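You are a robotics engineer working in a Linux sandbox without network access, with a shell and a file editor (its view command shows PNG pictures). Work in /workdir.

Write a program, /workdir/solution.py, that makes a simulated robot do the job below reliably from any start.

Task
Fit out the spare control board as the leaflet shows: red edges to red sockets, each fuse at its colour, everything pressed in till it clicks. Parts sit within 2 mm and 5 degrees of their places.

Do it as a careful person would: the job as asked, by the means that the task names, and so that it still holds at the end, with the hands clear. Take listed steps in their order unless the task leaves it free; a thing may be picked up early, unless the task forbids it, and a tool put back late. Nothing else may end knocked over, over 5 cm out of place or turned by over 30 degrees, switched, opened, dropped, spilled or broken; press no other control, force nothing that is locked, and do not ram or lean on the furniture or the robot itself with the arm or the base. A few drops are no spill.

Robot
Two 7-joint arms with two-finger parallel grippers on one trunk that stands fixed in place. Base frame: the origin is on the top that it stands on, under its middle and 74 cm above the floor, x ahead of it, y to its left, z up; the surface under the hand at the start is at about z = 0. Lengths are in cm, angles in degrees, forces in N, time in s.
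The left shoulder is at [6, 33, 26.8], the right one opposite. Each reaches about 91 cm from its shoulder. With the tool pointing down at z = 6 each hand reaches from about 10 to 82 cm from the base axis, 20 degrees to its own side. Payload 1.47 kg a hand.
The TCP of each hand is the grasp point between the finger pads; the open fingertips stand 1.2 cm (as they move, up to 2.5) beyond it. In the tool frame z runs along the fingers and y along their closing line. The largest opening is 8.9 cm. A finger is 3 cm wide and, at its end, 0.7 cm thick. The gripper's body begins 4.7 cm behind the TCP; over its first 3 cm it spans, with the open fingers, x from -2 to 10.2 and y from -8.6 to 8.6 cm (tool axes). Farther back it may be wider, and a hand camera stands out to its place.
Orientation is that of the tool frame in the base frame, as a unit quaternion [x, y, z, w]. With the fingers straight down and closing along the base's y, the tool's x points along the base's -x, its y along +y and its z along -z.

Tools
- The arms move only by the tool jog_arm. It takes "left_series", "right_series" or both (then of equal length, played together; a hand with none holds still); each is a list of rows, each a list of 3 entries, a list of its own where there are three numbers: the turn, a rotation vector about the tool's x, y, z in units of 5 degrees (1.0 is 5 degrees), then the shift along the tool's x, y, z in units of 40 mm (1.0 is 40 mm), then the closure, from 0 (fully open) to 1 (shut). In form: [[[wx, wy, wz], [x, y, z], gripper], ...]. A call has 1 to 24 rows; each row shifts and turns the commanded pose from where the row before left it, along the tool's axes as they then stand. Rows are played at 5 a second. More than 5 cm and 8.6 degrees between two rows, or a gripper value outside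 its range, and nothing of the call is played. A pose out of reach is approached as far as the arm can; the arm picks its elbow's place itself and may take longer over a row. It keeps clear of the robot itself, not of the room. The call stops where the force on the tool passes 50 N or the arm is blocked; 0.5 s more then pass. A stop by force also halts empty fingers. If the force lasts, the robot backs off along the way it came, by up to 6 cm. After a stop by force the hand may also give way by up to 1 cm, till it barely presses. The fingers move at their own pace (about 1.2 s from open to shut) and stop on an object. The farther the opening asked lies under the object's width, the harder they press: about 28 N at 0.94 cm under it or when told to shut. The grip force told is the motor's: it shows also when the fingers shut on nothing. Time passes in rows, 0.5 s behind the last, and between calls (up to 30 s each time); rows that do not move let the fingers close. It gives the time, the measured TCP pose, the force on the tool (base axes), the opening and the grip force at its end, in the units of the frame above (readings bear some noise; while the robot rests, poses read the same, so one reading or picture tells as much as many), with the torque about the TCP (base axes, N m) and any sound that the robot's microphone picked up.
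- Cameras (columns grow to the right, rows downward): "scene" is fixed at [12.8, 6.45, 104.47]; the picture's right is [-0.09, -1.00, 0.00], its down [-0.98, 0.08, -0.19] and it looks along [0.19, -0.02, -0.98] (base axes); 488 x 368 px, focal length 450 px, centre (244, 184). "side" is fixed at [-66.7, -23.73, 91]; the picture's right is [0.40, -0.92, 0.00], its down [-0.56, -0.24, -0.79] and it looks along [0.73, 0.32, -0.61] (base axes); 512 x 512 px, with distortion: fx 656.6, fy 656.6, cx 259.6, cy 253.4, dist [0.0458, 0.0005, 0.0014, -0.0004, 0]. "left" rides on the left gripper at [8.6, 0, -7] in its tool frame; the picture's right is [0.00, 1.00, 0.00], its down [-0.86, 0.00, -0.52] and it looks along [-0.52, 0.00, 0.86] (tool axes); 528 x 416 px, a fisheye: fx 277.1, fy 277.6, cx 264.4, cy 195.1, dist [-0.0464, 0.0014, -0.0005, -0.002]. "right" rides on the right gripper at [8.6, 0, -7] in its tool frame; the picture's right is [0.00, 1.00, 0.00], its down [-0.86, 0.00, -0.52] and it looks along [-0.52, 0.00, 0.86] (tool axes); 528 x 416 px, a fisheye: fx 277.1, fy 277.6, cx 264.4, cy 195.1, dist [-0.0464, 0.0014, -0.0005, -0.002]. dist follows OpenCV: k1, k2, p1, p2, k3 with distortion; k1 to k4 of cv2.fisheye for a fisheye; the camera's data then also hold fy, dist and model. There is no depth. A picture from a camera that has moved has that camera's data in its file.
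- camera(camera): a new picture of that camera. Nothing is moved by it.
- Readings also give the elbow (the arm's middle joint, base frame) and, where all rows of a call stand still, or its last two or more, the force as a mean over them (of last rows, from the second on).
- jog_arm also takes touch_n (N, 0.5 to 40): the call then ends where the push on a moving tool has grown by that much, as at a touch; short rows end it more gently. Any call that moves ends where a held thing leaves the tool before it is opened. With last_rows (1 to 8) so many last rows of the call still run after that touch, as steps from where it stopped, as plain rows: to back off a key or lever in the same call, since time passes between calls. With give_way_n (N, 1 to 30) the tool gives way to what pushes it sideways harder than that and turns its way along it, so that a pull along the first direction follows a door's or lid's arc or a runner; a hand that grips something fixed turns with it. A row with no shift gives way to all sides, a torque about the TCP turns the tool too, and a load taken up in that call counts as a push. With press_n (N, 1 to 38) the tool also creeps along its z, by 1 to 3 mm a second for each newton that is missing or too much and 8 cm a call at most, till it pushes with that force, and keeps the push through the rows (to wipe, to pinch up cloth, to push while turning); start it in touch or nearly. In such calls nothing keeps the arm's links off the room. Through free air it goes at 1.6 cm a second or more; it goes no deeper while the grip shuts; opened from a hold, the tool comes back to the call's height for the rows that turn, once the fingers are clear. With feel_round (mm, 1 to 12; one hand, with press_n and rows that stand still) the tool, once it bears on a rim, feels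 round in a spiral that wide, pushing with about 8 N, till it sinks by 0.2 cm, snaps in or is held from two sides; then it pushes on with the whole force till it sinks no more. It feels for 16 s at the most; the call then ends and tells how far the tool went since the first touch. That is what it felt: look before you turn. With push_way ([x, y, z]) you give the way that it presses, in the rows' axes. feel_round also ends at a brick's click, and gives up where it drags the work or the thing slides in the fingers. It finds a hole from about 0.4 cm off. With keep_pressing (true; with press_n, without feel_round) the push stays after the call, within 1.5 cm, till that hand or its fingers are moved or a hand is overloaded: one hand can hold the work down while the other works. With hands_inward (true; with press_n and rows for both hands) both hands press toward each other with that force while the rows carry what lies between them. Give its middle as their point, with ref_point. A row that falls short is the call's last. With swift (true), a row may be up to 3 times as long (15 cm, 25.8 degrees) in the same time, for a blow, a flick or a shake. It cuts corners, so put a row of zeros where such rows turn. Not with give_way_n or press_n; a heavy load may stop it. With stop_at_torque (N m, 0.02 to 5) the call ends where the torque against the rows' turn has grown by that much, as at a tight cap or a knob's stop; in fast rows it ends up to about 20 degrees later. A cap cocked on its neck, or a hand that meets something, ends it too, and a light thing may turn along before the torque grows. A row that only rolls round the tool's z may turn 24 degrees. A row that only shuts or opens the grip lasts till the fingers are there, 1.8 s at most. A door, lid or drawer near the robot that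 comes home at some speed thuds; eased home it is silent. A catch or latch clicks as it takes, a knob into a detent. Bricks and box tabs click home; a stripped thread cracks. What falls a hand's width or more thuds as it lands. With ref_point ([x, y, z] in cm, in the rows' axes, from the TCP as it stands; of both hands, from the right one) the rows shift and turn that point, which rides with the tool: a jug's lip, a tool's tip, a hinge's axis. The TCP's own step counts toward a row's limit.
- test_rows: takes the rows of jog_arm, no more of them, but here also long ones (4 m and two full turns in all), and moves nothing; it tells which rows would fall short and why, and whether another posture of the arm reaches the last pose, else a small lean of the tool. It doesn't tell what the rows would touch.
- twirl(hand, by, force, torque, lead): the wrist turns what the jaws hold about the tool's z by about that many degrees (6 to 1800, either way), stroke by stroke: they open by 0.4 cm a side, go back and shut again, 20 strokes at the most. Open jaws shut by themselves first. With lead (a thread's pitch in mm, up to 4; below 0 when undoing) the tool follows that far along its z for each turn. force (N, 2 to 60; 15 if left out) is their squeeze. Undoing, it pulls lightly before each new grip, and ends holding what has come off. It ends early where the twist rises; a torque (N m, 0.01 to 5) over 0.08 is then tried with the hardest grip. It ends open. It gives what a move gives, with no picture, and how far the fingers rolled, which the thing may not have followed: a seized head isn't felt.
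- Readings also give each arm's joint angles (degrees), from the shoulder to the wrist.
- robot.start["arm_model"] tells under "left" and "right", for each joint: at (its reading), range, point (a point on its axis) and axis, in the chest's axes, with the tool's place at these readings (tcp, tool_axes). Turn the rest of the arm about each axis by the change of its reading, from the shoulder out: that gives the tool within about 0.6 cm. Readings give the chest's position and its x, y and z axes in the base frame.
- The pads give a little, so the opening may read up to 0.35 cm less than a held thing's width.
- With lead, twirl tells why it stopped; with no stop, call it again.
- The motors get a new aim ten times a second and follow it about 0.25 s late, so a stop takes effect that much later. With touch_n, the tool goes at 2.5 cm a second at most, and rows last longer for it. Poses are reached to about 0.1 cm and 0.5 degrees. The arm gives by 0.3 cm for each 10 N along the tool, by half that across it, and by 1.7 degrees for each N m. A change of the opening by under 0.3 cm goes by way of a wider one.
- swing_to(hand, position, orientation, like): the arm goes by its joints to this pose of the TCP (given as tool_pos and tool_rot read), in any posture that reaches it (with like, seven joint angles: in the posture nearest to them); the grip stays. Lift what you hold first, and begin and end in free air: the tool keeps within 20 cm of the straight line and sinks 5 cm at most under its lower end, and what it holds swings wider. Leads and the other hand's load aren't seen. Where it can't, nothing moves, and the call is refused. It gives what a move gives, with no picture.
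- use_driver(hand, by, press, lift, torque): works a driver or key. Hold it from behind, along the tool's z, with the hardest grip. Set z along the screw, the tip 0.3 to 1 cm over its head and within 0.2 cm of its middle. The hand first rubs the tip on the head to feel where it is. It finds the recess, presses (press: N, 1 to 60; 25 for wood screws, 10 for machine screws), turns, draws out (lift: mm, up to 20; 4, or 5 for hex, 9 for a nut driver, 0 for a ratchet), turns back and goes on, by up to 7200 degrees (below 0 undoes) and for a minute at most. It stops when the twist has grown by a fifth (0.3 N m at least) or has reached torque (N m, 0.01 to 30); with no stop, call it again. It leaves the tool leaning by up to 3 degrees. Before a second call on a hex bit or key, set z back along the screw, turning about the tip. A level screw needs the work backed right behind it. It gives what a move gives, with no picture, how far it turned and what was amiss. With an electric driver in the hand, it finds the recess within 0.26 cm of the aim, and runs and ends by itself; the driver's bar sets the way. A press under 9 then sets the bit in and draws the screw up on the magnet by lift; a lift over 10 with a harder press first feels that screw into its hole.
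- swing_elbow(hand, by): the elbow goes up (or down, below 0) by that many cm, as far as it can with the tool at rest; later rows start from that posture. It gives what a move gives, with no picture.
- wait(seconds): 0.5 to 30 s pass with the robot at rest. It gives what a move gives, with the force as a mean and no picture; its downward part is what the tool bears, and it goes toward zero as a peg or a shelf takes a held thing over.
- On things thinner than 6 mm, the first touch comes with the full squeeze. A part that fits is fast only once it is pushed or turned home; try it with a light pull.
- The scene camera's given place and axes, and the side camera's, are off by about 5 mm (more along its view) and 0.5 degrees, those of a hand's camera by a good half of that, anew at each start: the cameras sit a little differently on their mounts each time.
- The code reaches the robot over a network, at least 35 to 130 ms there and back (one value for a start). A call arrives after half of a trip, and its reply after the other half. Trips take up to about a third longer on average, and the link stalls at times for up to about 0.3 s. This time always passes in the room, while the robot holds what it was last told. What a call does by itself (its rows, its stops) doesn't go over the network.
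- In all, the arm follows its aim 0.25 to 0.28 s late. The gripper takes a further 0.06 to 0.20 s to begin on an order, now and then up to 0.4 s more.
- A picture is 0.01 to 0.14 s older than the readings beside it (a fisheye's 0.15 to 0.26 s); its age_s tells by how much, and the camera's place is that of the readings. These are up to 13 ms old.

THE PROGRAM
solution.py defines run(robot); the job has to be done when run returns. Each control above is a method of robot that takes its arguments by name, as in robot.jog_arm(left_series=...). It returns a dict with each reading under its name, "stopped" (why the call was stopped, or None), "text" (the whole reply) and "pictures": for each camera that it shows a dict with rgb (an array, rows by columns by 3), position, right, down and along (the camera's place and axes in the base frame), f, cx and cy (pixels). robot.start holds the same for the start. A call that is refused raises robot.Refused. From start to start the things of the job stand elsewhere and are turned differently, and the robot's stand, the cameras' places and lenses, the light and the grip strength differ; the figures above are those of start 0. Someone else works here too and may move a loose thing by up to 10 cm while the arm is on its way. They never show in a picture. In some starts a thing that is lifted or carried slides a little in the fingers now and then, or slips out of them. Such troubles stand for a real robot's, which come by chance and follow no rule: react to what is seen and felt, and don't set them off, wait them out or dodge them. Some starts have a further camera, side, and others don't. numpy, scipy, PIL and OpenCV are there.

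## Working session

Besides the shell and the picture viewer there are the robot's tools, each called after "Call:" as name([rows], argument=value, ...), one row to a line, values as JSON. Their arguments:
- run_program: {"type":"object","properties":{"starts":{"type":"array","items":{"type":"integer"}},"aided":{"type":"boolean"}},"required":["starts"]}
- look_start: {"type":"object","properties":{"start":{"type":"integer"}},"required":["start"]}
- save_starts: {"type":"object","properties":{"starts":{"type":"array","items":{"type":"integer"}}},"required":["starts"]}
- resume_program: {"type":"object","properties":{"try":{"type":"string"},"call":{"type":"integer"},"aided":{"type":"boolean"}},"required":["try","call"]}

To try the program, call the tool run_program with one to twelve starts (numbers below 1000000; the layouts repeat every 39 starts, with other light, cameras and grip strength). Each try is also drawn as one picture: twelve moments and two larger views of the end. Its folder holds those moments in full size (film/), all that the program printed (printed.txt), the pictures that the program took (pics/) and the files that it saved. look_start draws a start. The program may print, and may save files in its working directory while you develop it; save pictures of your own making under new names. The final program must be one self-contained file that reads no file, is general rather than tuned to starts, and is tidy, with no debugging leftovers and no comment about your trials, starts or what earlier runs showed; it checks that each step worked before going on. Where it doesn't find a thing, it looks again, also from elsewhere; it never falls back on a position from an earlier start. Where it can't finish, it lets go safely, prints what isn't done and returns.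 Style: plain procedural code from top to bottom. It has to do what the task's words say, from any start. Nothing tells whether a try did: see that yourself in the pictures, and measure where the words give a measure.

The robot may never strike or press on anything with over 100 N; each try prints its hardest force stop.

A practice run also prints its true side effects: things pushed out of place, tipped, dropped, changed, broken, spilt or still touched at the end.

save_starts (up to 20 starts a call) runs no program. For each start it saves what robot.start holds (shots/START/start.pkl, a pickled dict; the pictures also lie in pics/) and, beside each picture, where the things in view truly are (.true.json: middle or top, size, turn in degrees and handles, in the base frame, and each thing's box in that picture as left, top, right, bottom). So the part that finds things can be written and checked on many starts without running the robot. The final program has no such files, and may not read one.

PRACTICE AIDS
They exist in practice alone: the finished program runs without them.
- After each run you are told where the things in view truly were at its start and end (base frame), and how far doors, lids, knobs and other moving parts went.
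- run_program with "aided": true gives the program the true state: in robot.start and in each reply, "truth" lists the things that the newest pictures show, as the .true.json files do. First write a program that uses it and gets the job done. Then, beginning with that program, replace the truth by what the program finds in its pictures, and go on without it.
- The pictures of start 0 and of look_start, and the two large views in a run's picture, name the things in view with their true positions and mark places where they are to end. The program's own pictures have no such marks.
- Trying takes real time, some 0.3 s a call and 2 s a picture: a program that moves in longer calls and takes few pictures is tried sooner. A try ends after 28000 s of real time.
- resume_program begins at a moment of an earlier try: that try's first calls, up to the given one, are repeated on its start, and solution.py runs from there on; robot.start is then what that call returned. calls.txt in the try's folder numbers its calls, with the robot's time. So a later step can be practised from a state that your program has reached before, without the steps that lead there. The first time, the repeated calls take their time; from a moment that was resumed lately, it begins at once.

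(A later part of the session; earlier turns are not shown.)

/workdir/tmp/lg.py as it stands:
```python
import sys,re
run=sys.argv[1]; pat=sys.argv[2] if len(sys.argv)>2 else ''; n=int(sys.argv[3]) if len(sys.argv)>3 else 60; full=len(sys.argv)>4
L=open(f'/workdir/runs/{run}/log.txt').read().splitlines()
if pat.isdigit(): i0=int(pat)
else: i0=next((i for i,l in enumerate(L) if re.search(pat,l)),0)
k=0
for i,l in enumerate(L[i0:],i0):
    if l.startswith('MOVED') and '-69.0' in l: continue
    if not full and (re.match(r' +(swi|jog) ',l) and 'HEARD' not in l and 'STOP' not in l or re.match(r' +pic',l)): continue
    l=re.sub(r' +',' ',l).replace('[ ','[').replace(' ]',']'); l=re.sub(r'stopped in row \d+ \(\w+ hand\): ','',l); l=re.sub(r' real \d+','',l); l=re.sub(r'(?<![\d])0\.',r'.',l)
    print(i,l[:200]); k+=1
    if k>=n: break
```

```bash
cd /workdir && python tmp/lg.py 032_start5 0 2000 | grep "PLAN\|SEATED\|SHOVE\|MISHAP\|holder score" | sed "s/{'left.*//" | cut -c1-185 | head -50
```

```text
45 holder score .65 [.55, .65, .56, .55] [-21.21 2.54 -.03] 
46 holder score .60 [.41, .41, .41, .48] [21.71 -2.5 -.02] 
78 PLAN axis driver [12.84 13.64 1.06] up [. -. 1.] [err 2,2,-2 tilt 0/0] FIT left cost .48 grip 1,0 bite .83 tip [. -.17 1.41] lean 5 -> 5 to [-5.7 2.5 1.8]
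109 SEATED? axis driver [-5.7 2.51 2.89] up [.03 -. 1.] [err 9,-3,1 tilt 2/0] sh .90 fi .74 hue .93 lead .80 g 198 GOOD
120 PLAN axis driver [-16.78 12.17 1.06] up [-. . 1.] [err 3,1,-1 tilt 0/0] FIT left cost .84 grip 1,0 bite .54 tip [. -.28 1.66] lean 1 -> 0 to [-3.6 2.5 1.8]
153 SEATED? axis driver [-3.61 2.51 2.89] up [.01 .01 1.] [err 6,-3,1 tilt 1/0] sh .88 fi .69 hue .93 lead .62 g 171 GOOD
163 PLAN axis driver [-35.8 -12.71 1.05] up [. . 1.] [err 5,-7,-2 tilt 0/0] FIT left cost .81 grip 1,0 bite .55 tip [. -.52 1.69] lean -2 -> -2 to [-1.5 2.5 1.8]
196 SEATED? axis driver [-1.49 2.53 2.89] up [.03 -.02 1.] [err 5,-1,1 tilt 2/0] sh .91 fi .74 hue .93 lead .69 g 193 GOOD
209 PLAN axis driver [-4.31 11.55 1.08] up [-.01 -. -1.] [err 6,-4,0 tilt 179/180] HAND left cost 4.42 grip 0,0 bite .55 tip [. .21 1.15] lean -1 | right cost 1.14 grip 1,0 bite .54 tip
301 holder score .64 [.7, .89, .74, .71] [-21.39 2.54 -.02] 
302 holder score .57 [.42, .42, .42, .48] [21.7 -2.49 -.02] 
312 PLAN axis driver [3.9 10.92 1.11] up [.01 -. -1.] [err 13,-3,3 tilt 179/180] HAND right cost 5.60 grip 0,0 bite .56 tip [. -.18 1.16] lean -1 | left cost .99 grip 1,0 bite .54 tip [
370 SEATED? axis driver [.6 2.53 2.89] up [.01 -.02 1.] [err 2,-1,1 tilt 1/0] sh .90 fi .71 hue .93 lead .81 g 165 GOOD
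382 PLAN extruder driver [-8.98 -11.74 1.05] up [. -. 1.] [err 0,-7,-3 tilt 0/0] FIT left cost 1.13 grip 1,0 bite .54 tip [. -.52 1.67] lean 5 -> 5 to [2.7 2.5 1.8]
415 SEATED? extruder driver [2.71 2.5 2.89] up [.02 -.01 1.] [err 1,-2,1 tilt 1/0] sh .93 fi .65 hue .93 lead .58 g 210 GOOD
418 PLAN red fuse [18.95 -3.12 .8] up [.01 1. .02] [err 6,-5,-8 tilt 89/90] down left cost 14.69 grip 0,2 bite .16 tip [-1.09 .7 .91] lean 35 -> 36 to [-18.05 -10.58 .22]
442 PLAN red fuse [-17.59 -9.86 .24] up [. 1. -.] [err -6,-10,-163 tilt 90/93] HAND left cost 4.19 grip 1,0 bite .32 tip [. -.09 -.48] lean -1 | right cost .90 grip 1,1 bite .52 tip [-.
496 SEATED? red fuse [6.17 -.82 2.66] up [-.04 -.03 1.] [err 1,-3,7 tilt 3/1] sh .79 fi .36 hue .95 lead .00 g 94 GOOD
499 PLAN blue fuse [27.43 -8.69 .48] up [. -.97 -.24] None
500 SHOVE blue fuse [27.43 -8.69 .48] up [. -.97 -.24] ('right', np.float64(-1.6), array([30.1 , -9.2 , 1.69]), array([-6.34, -1.59, -.]), array([50.81]))
521 PLAN blue fuse [23.39 -9.97 .29] up [-. 1. .09] [err 5,-4,0 tilt 85/90] down right cost 11.43 grip 1,0 bite .31 tip [. -.06 2.26] lean 5 -> 0 to [-8.55 13.72 .22]
544 PLAN blue fuse [-8.03 13. .32] up [-. 1. -.] [err -13,0,-126 tilt 90/95] HAND left cost 4.58 grip 1,0 bite .39 tip [. -.14 -.47] lean 0 | right cost .82 grip 1,1 bite .46 tip [.35 .
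598 SEATED? blue fuse [6.2 -2.44 2.66] up [.02 -.02 1.] [err 4,-9,7 tilt 1/1] sh .77 fi .50 hue .95 lead .00 g 50 GOOD
601 PLAN yellow fuse [25.15 12.61 .24] up [. 1. .01] [err 3,-1,-4 tilt 89/90] HAND left cost 4.35 grip 1,0 bite .34 tip [. -.1 -.52] lean 0 | right cost .77 grip 1,1 bite .46 tip [-.52 
661 SEATED? yellow fuse [6.15 -4. 2.65] up [-. -.04 1.] [err 6,-2,7 tilt 3/1] sh .78 fi .66 hue .95 lead .00 g 102 GOOD
664 PLAN terminal block [3.26 -7.87 1.14] up [1. . -.] [err 1,-7,6 tilt 90/0] HAND right cost 4.00 grip 1,1 bite .47 tip [-.7 . -.13] lean 0 | left cost .70 grip 1,1 bite .56 tip [-.11 
782 PLAN terminal block [.4 13.1 .99] up [. . 1.] [err 17,-11,-19 tilt 0/90] FIT left cost .43 grip 1,1 bite .93 tip [.1 . 1.37] lean 5 -> 5 to [6.3 2.7 1.57]
877 PLAN terminal block [6.4 13.04 1.03] up [-. . 1.] [err 1,5,-15 tilt 0/90] FIT left cost .45 grip 1,1 bite .98 tip [.18 . 1.27] lean 0 -> 0 to [6.3 2.7 1.57]
971 PLAN terminal block [1.57 11.82 1.07] up [-. . 1.] [err 0,-4,-11 tilt 0/90] FIT left cost .54 grip 1,1 bite .92 tip [-.1 . 1.38] lean -5 -> -5 to [6.3 2.7 1.57]
1065 PLAN terminal block [-2.04 14.24 1.04] up [-. . 1.] [err 7,11,-14 tilt 0/90] FIT left cost .89 grip 1,1 bite .86 tip [-.07 . 1.57] lean -15 -> -15 to [6.3 2.7 1.57]
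1157 PLAN terminal block [1.58 13.06 1.05] up [-.01 . 1.] [err 8,14,-13 tilt 0/90] FIT left cost .61 grip 1,1 bite .97 tip [-.17 . 1.28] lean 0 -> 0 to [6.3 2.7 1.57]
```

```bash
cd /workdir && wc -l src/*.py && ls tries | tail -15 && cat tmp/lg.py | head -30
```

```text
   278 src/arm.py
    82 src/dev.py
    44 src/dev2.py
    67 src/devlib.py
    24 src/e1.py
    35 src/e2.py
    20 src/e3.py
    30 src/e4.py
    15 src/e5.py
    20 src/e6.py
    26 src/e7.py
    42 src/e8.py
    32 src/ex.py
   332 src/finding.py
   100 src/geom.py
   139 src/grasp.py
    16 src/head.py
   450 src/job.py
   158 src/models.py
   143 src/motion.py
   227 src/parts.py
   325 src/plan.py
    56 src/pmodels.py
   141 src/search.py
   153 src/views.py
   237 src/vision.py
    14 src/x1.py
    22 src/x2.py
    35 src/x3.py
    21 src/x4.py
    18 src/x5.py
     1 src/x6.py
     9 src/x7.py
  3312 total
import sys,re
run=sys.argv[1]; pat=sys.argv[2] if len(sys.argv)>2 else ''; n=int(sys.argv[3]) if len(sys.argv)>3 else 60; full=len(sys.argv)>4
L=open(f'/workdir/runs/{run}/log.txt').read().splitlines()
if pat.isdigit(): i0=int(pat)
else: i0=next((i for i,l in enumerate(L) if re.search(pat,l)),0)
k=0
for i,l in enumerate(L[i0:],i0):
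    if l.startswith('MOVED') and '-69.0' in l: continue
    if not full and (re.match(r' +(swi|jog) ',l) and 'HEARD' not in l and 'STOP' not in l or re.match(r' +pic',l)): continue
    l=re.sub(r' +',' ',l).replace('[ ','[').replace(' ]',']'); l=re.sub(r'stopped in row \d+ \(\w+ hand\): ','',l); l=re.sub(r' real \d+','',l); l=re.sub(r'(?<![\d])0\.',r'.',l)
    print(i,l[:200]); k+=1
    if k>=n: breakls: cannot access 'tries': No such file or directory
```

```bash
cd /workdir && cat src/job.py
```

```text
# ---------------------------------------------------------------- taking, fitting and laying down parts

ATTEMPTS = 20
# Where to try in turn to get the pins in: how far along the hand camera's view, and how far across it.
SEARCH = [(0, 0), (0.15, 0), (-0.15, 0), (0, 0.14), (0, -0.14)]


def hover(hand, tool, postures):
    """Brings the tool to a stand above this pose, in a posture from which it can go straight down to it."""
    take_up(hand)
    goal = raised(tool, HOVER)
    above, reached = solve_postures(hand, goal, postures)
    above = above[reached][:4]
    costs = np.abs(above - joints_of(hand)).max(1) / 100 + np.arange(len(above)) / 2
    return travel(hand, goal, above[np.argsort(costs)])


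def back_off(hand, height=5.0):
    jog(hand, raised(state["tool"][hand], height), step=1.5, touch_n=15)


def height_over(hand, goal):
    return state["tool"][hand][2, 3] - goal[2, 3]


def holds(hand, move):
    return -0.4 < state["readings"][hand + "_finger_gap"] - move["width"] < 0.3


def carries(hand, move):
    """Whether the fingers still have the part, though maybe not as they took it."""
    return holds(hand, move) or state["readings"][hand + "_finger_gap"] > 0.15


def let_go(hand, move, part, tight=False):
    """Opens the fingers a little and lifts them clear."""
    part["pose"] = state["tool"][hand] @ part["in_hand"]
    set_gap(hand, opening_for(max(move["width"], state["readings"][hand + "_finger_gap"]), tight))
    state["held"][hand] = None
    state["parts"].append(part)
    back_off(hand)


def note_held(part, move, sure_way):
    """Notes how the part lies in the shut fingers; sure_way is the direction along which its place is best known."""
    tool, gripped = state["tool"][move["hand"]], move["centre"]
    in_hand = inverse(tool) @ part["pose"]
    rot = tilting(in_hand[:3, move["axis"]], [0, np.sign(in_hand[1, move["axis"]]), 0]) @ in_hand[:3, :3]
    part["in_hand"] = frame(rot, apply(in_hand, gripped) * [1, 0, 1] - rot @ gripped)
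    part["sure way"] = sure_way @ tool[:3, :3]
    state["held"][move["hand"]] = part


def bear_down(hand, move, goal):
    """Sets the nearly shut fingertips on the circuit board round a low shield, so that they get all of its height."""
    set_gap(hand, move["width"] + 0.2)
    creep(hand, raised(goal, -0.25), step=0.05, touch_n=2.5)
    trace("pushed", hand, goal)


def pull_out(hand, goal, height):
    """Draws the held part straight up to this height over its seat."""
    for _ in range(4):
        if height_over(hand, goal) < height - 0.2:
            jog(hand, shifted(state["tool"][hand], (height - height_over(hand, goal)) * UP), step=0.2)


def pick(part, move):
    """Takes the part and lifts it; tells whether it is in the hand."""
    hand = move["hand"]
    if not hover(hand, part["pose"] @ move["tool"], move["postures"][0]):
        return False
    opening = opening_for(move["width"], tight=state["clicked"])
    set_gap(hand, opening)
    for height, spread in ((4.0, 0.25), (1.0, 0.08)):
        stopped = creep(hand, raised(part["pose"] @ move["tool"], height))["stopped"]
        if stopped or not refit(part, [look(hand)], spread):
            back_off(hand, HOVER - height)
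            lose(part, centre_of(part))
            return False
    goal = part["pose"] @ move["tool"]
    touched = creep(hand, raised(goal, 0.5), raised(goal, min(0, move["bite"] - 0.3)), step=0.25, touch_n=5)["stopped"]
    if touched and 0.03 < height_over(hand, goal) < 0.4:
        creep(hand, raised(goal, -0.06), step=0.1, touch_n=12)
    trace("at grasp", hand, goal)
    if apart(state["tool"][hand], goal)[0] < 0.4:
        if part["kind"] == "radio module" and move["width"] < 2:
            bear_down(hand, move, goal)
        set_gap(hand, 0)
    if not holds(hand, move):
        set_gap(hand, opening)
        back_off(hand)
        lose(part, centre_of(part))
        return False
    note_held(part, move, UP)
    forget(part)
    note_obstacles()
    if state["clicked"]:
        pull_out(hand, goal, 1.0)
    back_off(hand)
    return True


def hand_over(part, give):
    """Passes the held part to the other hand; tells whether that one now holds it."""
    take, model = give["taker"], MODELS[part["kind"]]
    first, second = give["hand"], take["hand"]
    if not travel(first, give["meeting"] @ give["tool"], give["meeting_postures"][0]) or not holds(first, give):
        return False
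    views = [look(first)]
    if not measure_held(part, views[0]):
        return False
    tool = state["tool"][first]
    part["pose"] = tool @ part["in_hand"]
    set_gap(second, take["width"] + 1.0)
    before = drawn_back(part["pose"] @ take["tool"], MEETING_GAP)
    if not travel(second, before, solve_postures(second, before, give["meeting_postures"][1])[0]):
        return False
    for distance in (3.0, 1.0):
        if creep(second, drawn_back(part["pose"] @ take["tool"], distance), touch_n=4)["stopped"]:
            break
        views = [views[0], look(second)]
        anchor = (part["pose"], 30 * in_axes(firmness_of([0.15, 0.04, 0.15], [1, 6, 1]), tool))
        part["pose"] = fit(model, part["pose"], views, [(MEDIUM, 3), (FINE, 4)], anchor, views[0]["fingers"])[0]
        trace("meeting", part, (difference(part["pose"], anchor[0]), judge(part["kind"], part["pose"], views[1:], views[0]["fingers"])))
    else:
        goal = part["pose"] @ take["tool"]
        creep(second, goal, step=0.25, touch_n=3)
        trace("at grasp", second, goal)
        if apart(state["tool"][second], goal)[0] < 0.25 and holds(first, give):
            set_gap(second, 0)
    taken = holds(second, take)
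    if taken:
        note_held(part, take, tool[:3, 1])
        state["held"][first] = None
    set_gap(*((first, opening_for(give["width"])) if taken else (second, opening_for(take["width"]))))
    jog(second, before, step=2, touch_n=10)
    take_up(second if taken else first)
    return taken


def measure_held(part, view):
    """Finds in the hand's own view where the part sits in the fingers; tells whether it is as it should be."""
    kind = part["kind"]
    model, tool, screens = MODELS[kind], view["tool"], scenery()
    known = tool @ part["in_hand"]
    loose = 30 * in_axes(firmness_of([0.4, 0.06, 0.4], [1.5, 12, 1.5]), tool)
    T = fit(model, known, [view], [(ROUGH, 4), (MEDIUM, 4)], (known, loose), screens, 20)[0]
    ray = unit(apply(T, middle_of(model)) - view["camera"][:3, 3])
    slid = np.linalg.norm(np.cross(ray, apply(T, middle_of(model)) - apply(known, middle_of(model))))
    way = tool[:3, :3] @ part["sure way"]
    loose[:3, :3] += 30 * np.outer(way, way) / (0.04 + max(0, slid - 0.1)) ** 2
    T = fit(model, T, [view], [(MEDIUM, 2), (FINE, 5)], (known, loose), screens)[0]
    hardly_visible, patches = view["gap"] < 0.8, make_patches([view], model, known, 20, screens)
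    if patches and not hardly_visible:
        firm = 30 * in_axes(firmness_of([0.06, 0.04, 0.06], [1, 1.5, 1]), tool)
        unmoved = fit(model, known, [view], [(MEDIUM, 2), (FINE, 4)], (known, firm), screens)[0]
        results = [compare(model, pose, patches[0], FINE, False) for pose in (T, unmoved)]
        if all(results) and results[0]["cost"] > 0.89 * results[1]["cost"]:
            T, slid = unmoved, 0
    verdict = judge(kind, T, [view], screens)
    trace("held", part, (inverse(tool) @ T, slid, verdict))
    if hardly_visible:
        recognised = verdict["share"] > 0.5 and slid > 0.25
    else:
        recognised = verdict["share"] > 0.3 and (kind not in DRIVERS or verdict["hue"] > 0.25)
        recognised |= max(verdict["share"], verdict["fine"]) > 0.1 and verdict["hue"] > 0.75 and slid < 0.2
    if recognised:
        part["in_hand"] = inverse(tool) @ T
    return recognised or hardly_visible


def aim_at_seat(part, move):
    """The tool pose that seats the held part, as the hand's camera shows part and board; None if the part is lost."""
    view = look(move["hand"])
    if not holds(move["hand"], move) or not measure_held(part, view):
        return None
    screens = scenery()[1:] + [(MODELS[part["kind"]], view["tool"] @ part["in_hand"])]
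    anchor = (state["board"], 50 * firmness_of([0.08, 0.08, 0.04], 0.15))
    board = fit(MODELS["board"], state["board"], [view], [(MEDIUM, 2), (FINE, 3)], anchor, screens)[0]
    goal = board @ inverse(state["board"]) @ move["goal"] @ inverse(part["in_hand"])
    trace("over seat", move["hand"], (goal, board))
    return goal


def push_in(hand, goal, entry, force, spiral):
    """Lowers the pins into the socket and presses; where they bear on its rim, they feel for the holes."""
    above = shifted(goal, (entry + 0.15) * UP)
    for _ in range(3):
        creep(hand, above)
        if np.linalg.norm(difference(state["tool"][hand], above)[:2]) < 0.07:
            break
    trace("at grasp", hand, goal)
    state["clicked"] = False
    creep(hand, shifted(goal, -0.1 * UP), step=0.1, touch_n=5)
    trace("pushed", hand, goal)
    pressing = {"rest": 5, "press_n": force, "push_way": (-state["tool"][hand][2, :3]).tolist()}
    if not state["clicked"] and height_over(hand, goal) > 0.2:
        jog(hand, feel_round=spiral, **pressing)
        trace("pushed", hand, goal)
    if not state["clicked"] and height_over(hand, goal) < entry - 0.2:
        jog(hand, **pressing)
        trace("pushed", hand, goal)


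def insert(part, move, rim):
    """Lines the held part up over its seat and pushes it in; tells whether it clicked in its place."""
    hand, entry, in_rows = move["hand"], rim - move["goal"][2, 3], part["kind"] in ON_PIN_ROWS
    creep(hand, shifted(move["goal"] @ inverse(part["in_hand"]), (entry + 2.2) * UP))
    goal = aim_at_seat(part, move)
    at_first = part["in_hand"]
    for along, across in SEARCH:
        if goal is not None:
            creep(hand, shifted(goal, (entry + 0.45) * UP))
            goal = aim_at_seat(part, move)
        if goal is None or height_over(hand, goal) > entry + 0.9 or apart(part["in_hand"], at_first)[1] > 15:
            return False
        sideways = unit(goal[:3, 1] * [1, 1, 0])
        offset = along * np.cross(sideways, UP) + (0.4 if in_rows else 1) * across * sideways
        push_in(hand, shifted(goal, offset), entry, 20 if part["kind"] == "host module" else 15, 1.5 if in_rows else 2)
        beside = in_rows and abs(difference(state["tool"][hand], goal)[:3] @ sideways) > 0.16
        if state["clicked"] and not beside and height_over(hand, goal) < 0.55:
            return True
        pull_out(hand, goal, entry + 0.45)
    return False


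def set_down(part, move, pose):
    """Lowers the held part to this pose till it touches, and lets go."""
    hand = move["hand"]
    creep(hand, raised(pose @ inverse(part["in_hand"]), 1.5))
    measure_held(part, look(hand))
    goal = pose @ inverse(part["in_hand"])
    creep(hand, raised(goal, 0.5))
    for _ in range(2):
        creep(hand, raised(goal, -0.3), step=0.15, touch_n=3)
        if height_over(hand, goal) < 0.2:
            break
    let_go(hand, move, part)


def press_home(part):
    """Presses on the part with the shut fingertips; tells whether it clicked."""
    top = apply(part["pose"], MODELS[part["kind"]]["bounds"][1] * UP)
    fingers = make_model(finger_boxes(0)[:2] + finger_boxes(0)[3:5])
    tools = np.array([frame(turn("z", heading(part["pose"]) + yaw) @ POINT_DOWN, top + finger_tip(0) * UP)
                      for yaw in range(0, 360, 30)])
    risks = risk_of(separation(tools, fingers, solids_near([BENCH] + scenery([part]), top, 5)))
    grasps = [{"cost": risk, "tool": inverse(part["pose"]) @ tool, "width": 0} for risk, tool in zip(risks, tools)]
    for move in with_hands(grasps, [part["pose"]])[:2]:
        hand, goal = move["hand"], part["pose"] @ move["tool"]
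        if hover(hand, goal, move["postures"][0]):
            set_gap(hand, 0)
            jog(hand, shifted(goal, UP), touch_n=6)
            look(hand)
            jog(hand, shifted(goal, 0.3 * UP), shifted(goal, -1.5 * UP), step=0.15, touch_n=20)
            back_off(hand)
            break
    return state["clicked"]


def shove(part):
    """Pushes the part a little way, so that it lies differently; it has to be looked for afterwards."""
    move = plan_shove(part)
    trace("shove", part, move)
    if move is not None and hover(move["hand"], drawn_back(move["start"], RUN_IN), move["postures"]):
        hand, start = move["hand"], move["start"]
        set_gap(hand, 0)
        creep(hand, drawn_back(start, RUN_IN), drawn_back(start, 0.6), touch_n=4)
        if apart(state["tool"][hand], start)[0] < 1:
            creep(hand, start, step=0.2, touch_n=4)
        if apart(state["tool"][hand], start)[0] < 0.4:
            creep(hand, move["end"], step=0.3, touch_n=4)
        jog(hand, drawn_back(state["tool"][hand], RUN_IN), touch_n=10)
        back_off(hand)
    lose(part, centre_of(part))


def near_seat(part, seat):
    middle = middle_of(MODELS[part["kind"]])
    offset = apply(part["pose"], middle) - apply(seat, middle)
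    trace("off seat", part, (np.linalg.norm(offset[:2]), offset[2], apart(part["pose"], seat)[1]))
    return np.linalg.norm(offset[:2]) < 0.3 and offset[2] < 0.7 and apart(part["pose"], seat)[1] < 10


def sits_true(part, seat):
    """Whether a part that has clicked is neither beside its socket nor aslant; after many setbacks, more will do."""
    offset = apply(inverse(seat), centre_of(part)) - middle_of(MODELS[part["kind"]])
    slant, slack = np.degrees(np.arccos(min(1, part["pose"][2, 2]))), 1 + max(0, state["setbacks"] - 3) / 4
    trace("sits", offset, slant)
    if part["kind"] in ON_PIN_ROWS and (abs(offset[0]) > 0.14 * slack or slant > 4.5 * slack):
        return False
    return np.linalg.norm(offset[:2]) < 0.2 * slack


def shows_seated(part, seat, views, least_hue):
    """Whether the views show the part in its seat, the right way round."""
    model, screens = MODELS[part["kind"]], scenery([part])
    anchor = (seat, 30 * firmness_of([0.3, 0.3, 0.06], 8))
    part["pose"] = fit(model, seat, views, [(ROUGH, 3), (MEDIUM, 3), (FINE, 4)], anchor, screens)[0]
    verdict = judge(part["kind"], part["pose"], views, screens)
    trace("seated", part, verdict)
    alike = (verdict["good"] or verdict["share"] > 0.3) and verdict["hue"] > least_hue
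    return alike and verdict["lead"] > -0.1 and near_seat(part, seat)


def confirm_seated(part, seat):
    """Looks at a part that has clicked, if need be from elsewhere too; tells whether it sits right."""
    if shows_seated(part, seat, [look(state["active"])], 0.56) and sits_true(part, seat):
        return True
    if shows_seated(part, seat, close_views(seat[:3, 3] + UP, radius_of(part["kind"])), 0.4):
        return sits_true(part, seat)
    lose(part, seat[:3, 3])
    return False


def put_aside(part, move, pose):
    """Lays the part, if it is still held, on a free spot, the same side up as in this pose."""
    hand = move["hand"]
    jog(hand, rest=4)
    part["pose"] = state["tool"][hand] @ part["in_hand"]
    spots, spot_costs = free_spots(part, 48)
    poses = spots @ resting_pose(part["kind"], pose[2, :3])
    costs, postures = arm_options(hand, poses @ inverse(part["in_hand"]), move["width"])
    ways = np.array([apart(T, part["pose"]) for T in poses])
    costs += spot_costs + ways @ [1 / 15, 1 / 120]
    for i in np.argsort(costs)[:3]:
        tool = poses[i] @ inverse(part["in_hand"])
        if carries(hand, move) and hover(hand, tool, postures[i]) and carries(hand, move):
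            set_down(part, move, poses[i])
            return
    if carries(hand, move):
        jog(hand, shifted(state["tool"][hand], -state["tool"][hand][2, 3] * UP), step=0.4, touch_n=3)
        let_go(hand, move, part)
    state["held"][hand] = None
    lose(part, state["tool"][hand][:3, 3])


def carry(part, move, rim):
    """Takes the part to its seat or to a better spot; tells whether it now sits in its seat."""
    if not pick(part, move):
        return False
    if "taker" in move:
        origin = part["pose"]
        if not hand_over(part, move):
            put_aside(part, move, origin)
            return False
        move = move["taker"]
    hand, goal = move["hand"], move["goal"]
    over_goal = holds(hand, move) and hover(hand, goal @ inverse(part["in_hand"]), move["postures"][-1])
    if not (over_goal and holds(hand, move)):
        put_aside(part, move, goal)
    elif not move["fitting"]:
        set_down(part, move, goal)
    elif insert(part, move, rim):
        let_go(hand, move, part, tight=True)
        return confirm_seated(part, goal)
    else:
        back_off(hand, 4.0)
        put_aside(part, move, goal)
        state["hints"].append((part["kind"], goal[:3, 3]))
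    return False


def advance(part, place, rim):
    """Brings the part one move nearer to its place; tells whether it now sits there."""
    for seat in seat_poses(part["kind"], place):
        if near_seat(part, seat) and state["clicked"] and sits_true(part, seat):
            return True
        if near_seat(part, seat) and not state["clicked"] and press_home(part):
            return confirm_seated(part, seat)
    moved, move = plan_move(part, place)
    trace("plan", moved, move)
    if move is None or (move["cost"] > 18 and state["setbacks"] % 2 == 0):
        shove(part)
        return False
    return carry(moved, move, rim)


def empty_hands():
    """Lays down whatever is still held after a mishap."""
    for hand, part in state["held"].items():
        if part is not None:
            back_off(hand)
            put_aside(part, {"hand": hand, "width": state["readings"][hand + "_finger_gap"]}, part["pose"])


def fit_part(kind, place, rim):
    """Finds a part of this kind and fits it in its place; tells whether that worked."""
    state["clicked"] = False
    for attempt in range(ATTEMPTS):
        state["setbacks"], state["wall margin"] = max(0, attempt - 1), WALL_MARGINS[0]
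        try:
            part = find_part(kind)
            if part is None:
                return False
            if advance(part, place, rim):
                part["seated"] = True
                part["pose"] = min(seat_poses(kind, place), key=lambda seat: apart(seat, part["pose"])[1])
                return True
        except (state["robot"].Refused, np.linalg.LinAlgError, ValueError) as mishap:
            trace("mishap", kind, mishap)
            print(f"Trouble with the {kind}: {mishap}")
            empty_hands()
    return False


def prepare(robot):
    state.clear()
    state.update(robot=robot, readings=dict(robot.start), random=np.random.default_rng(0), clicked=False, setbacks=0,
                 active="left", parts=[], holders=[], hints=[], tried=[], closure={hand: 0.0 for hand in HANDS},
                 held={hand: None for hand in HANDS}, mount={hand: np.eye(4) for hand in HANDS},
                 sightings={hand: [] for hand in HANDS}, fingertips={})
    state["wall margin"] = WALL_MARGINS[0]
    state["tool"] = {hand: tool_pose(hand) for hand in HANDS}
    state["arms"] = {hand: read_arm_model(hand) for hand in HANDS}
    pictures = robot.start["pictures"]
    state["camera_in_tool"] = {hand: inverse(tool_pose(hand)) @ camera_frame(pictures[hand]) for hand in HANDS}


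def look_round():
    """Gets to know the bench and the large parts on it; tells whether the board was found."""
    views = first_look()
    if views is None:
        return False
    note_obstacles()
    state["parking"] = {hand: choose_parking(hand) for hand in HANDS}
    survey(views, first_time=True)
    views.clear()
    for kind in ("fan bridge", "host module"):
        find_part(kind)
    check_board()
    return True


def run(robot):
    prepare(robot)
    if not look_round():
        print("The board was not found; nothing is fitted.")
        return
    for number, step in enumerate(STEPS):
        if not fit_part(*step):
            print("Not fitted:", ", ".join(kind for kind, _, _ in STEPS[number:]))
            break
    else:
        print("All parts are fitted.")
    for hand in HANDS:
        park(hand)
```

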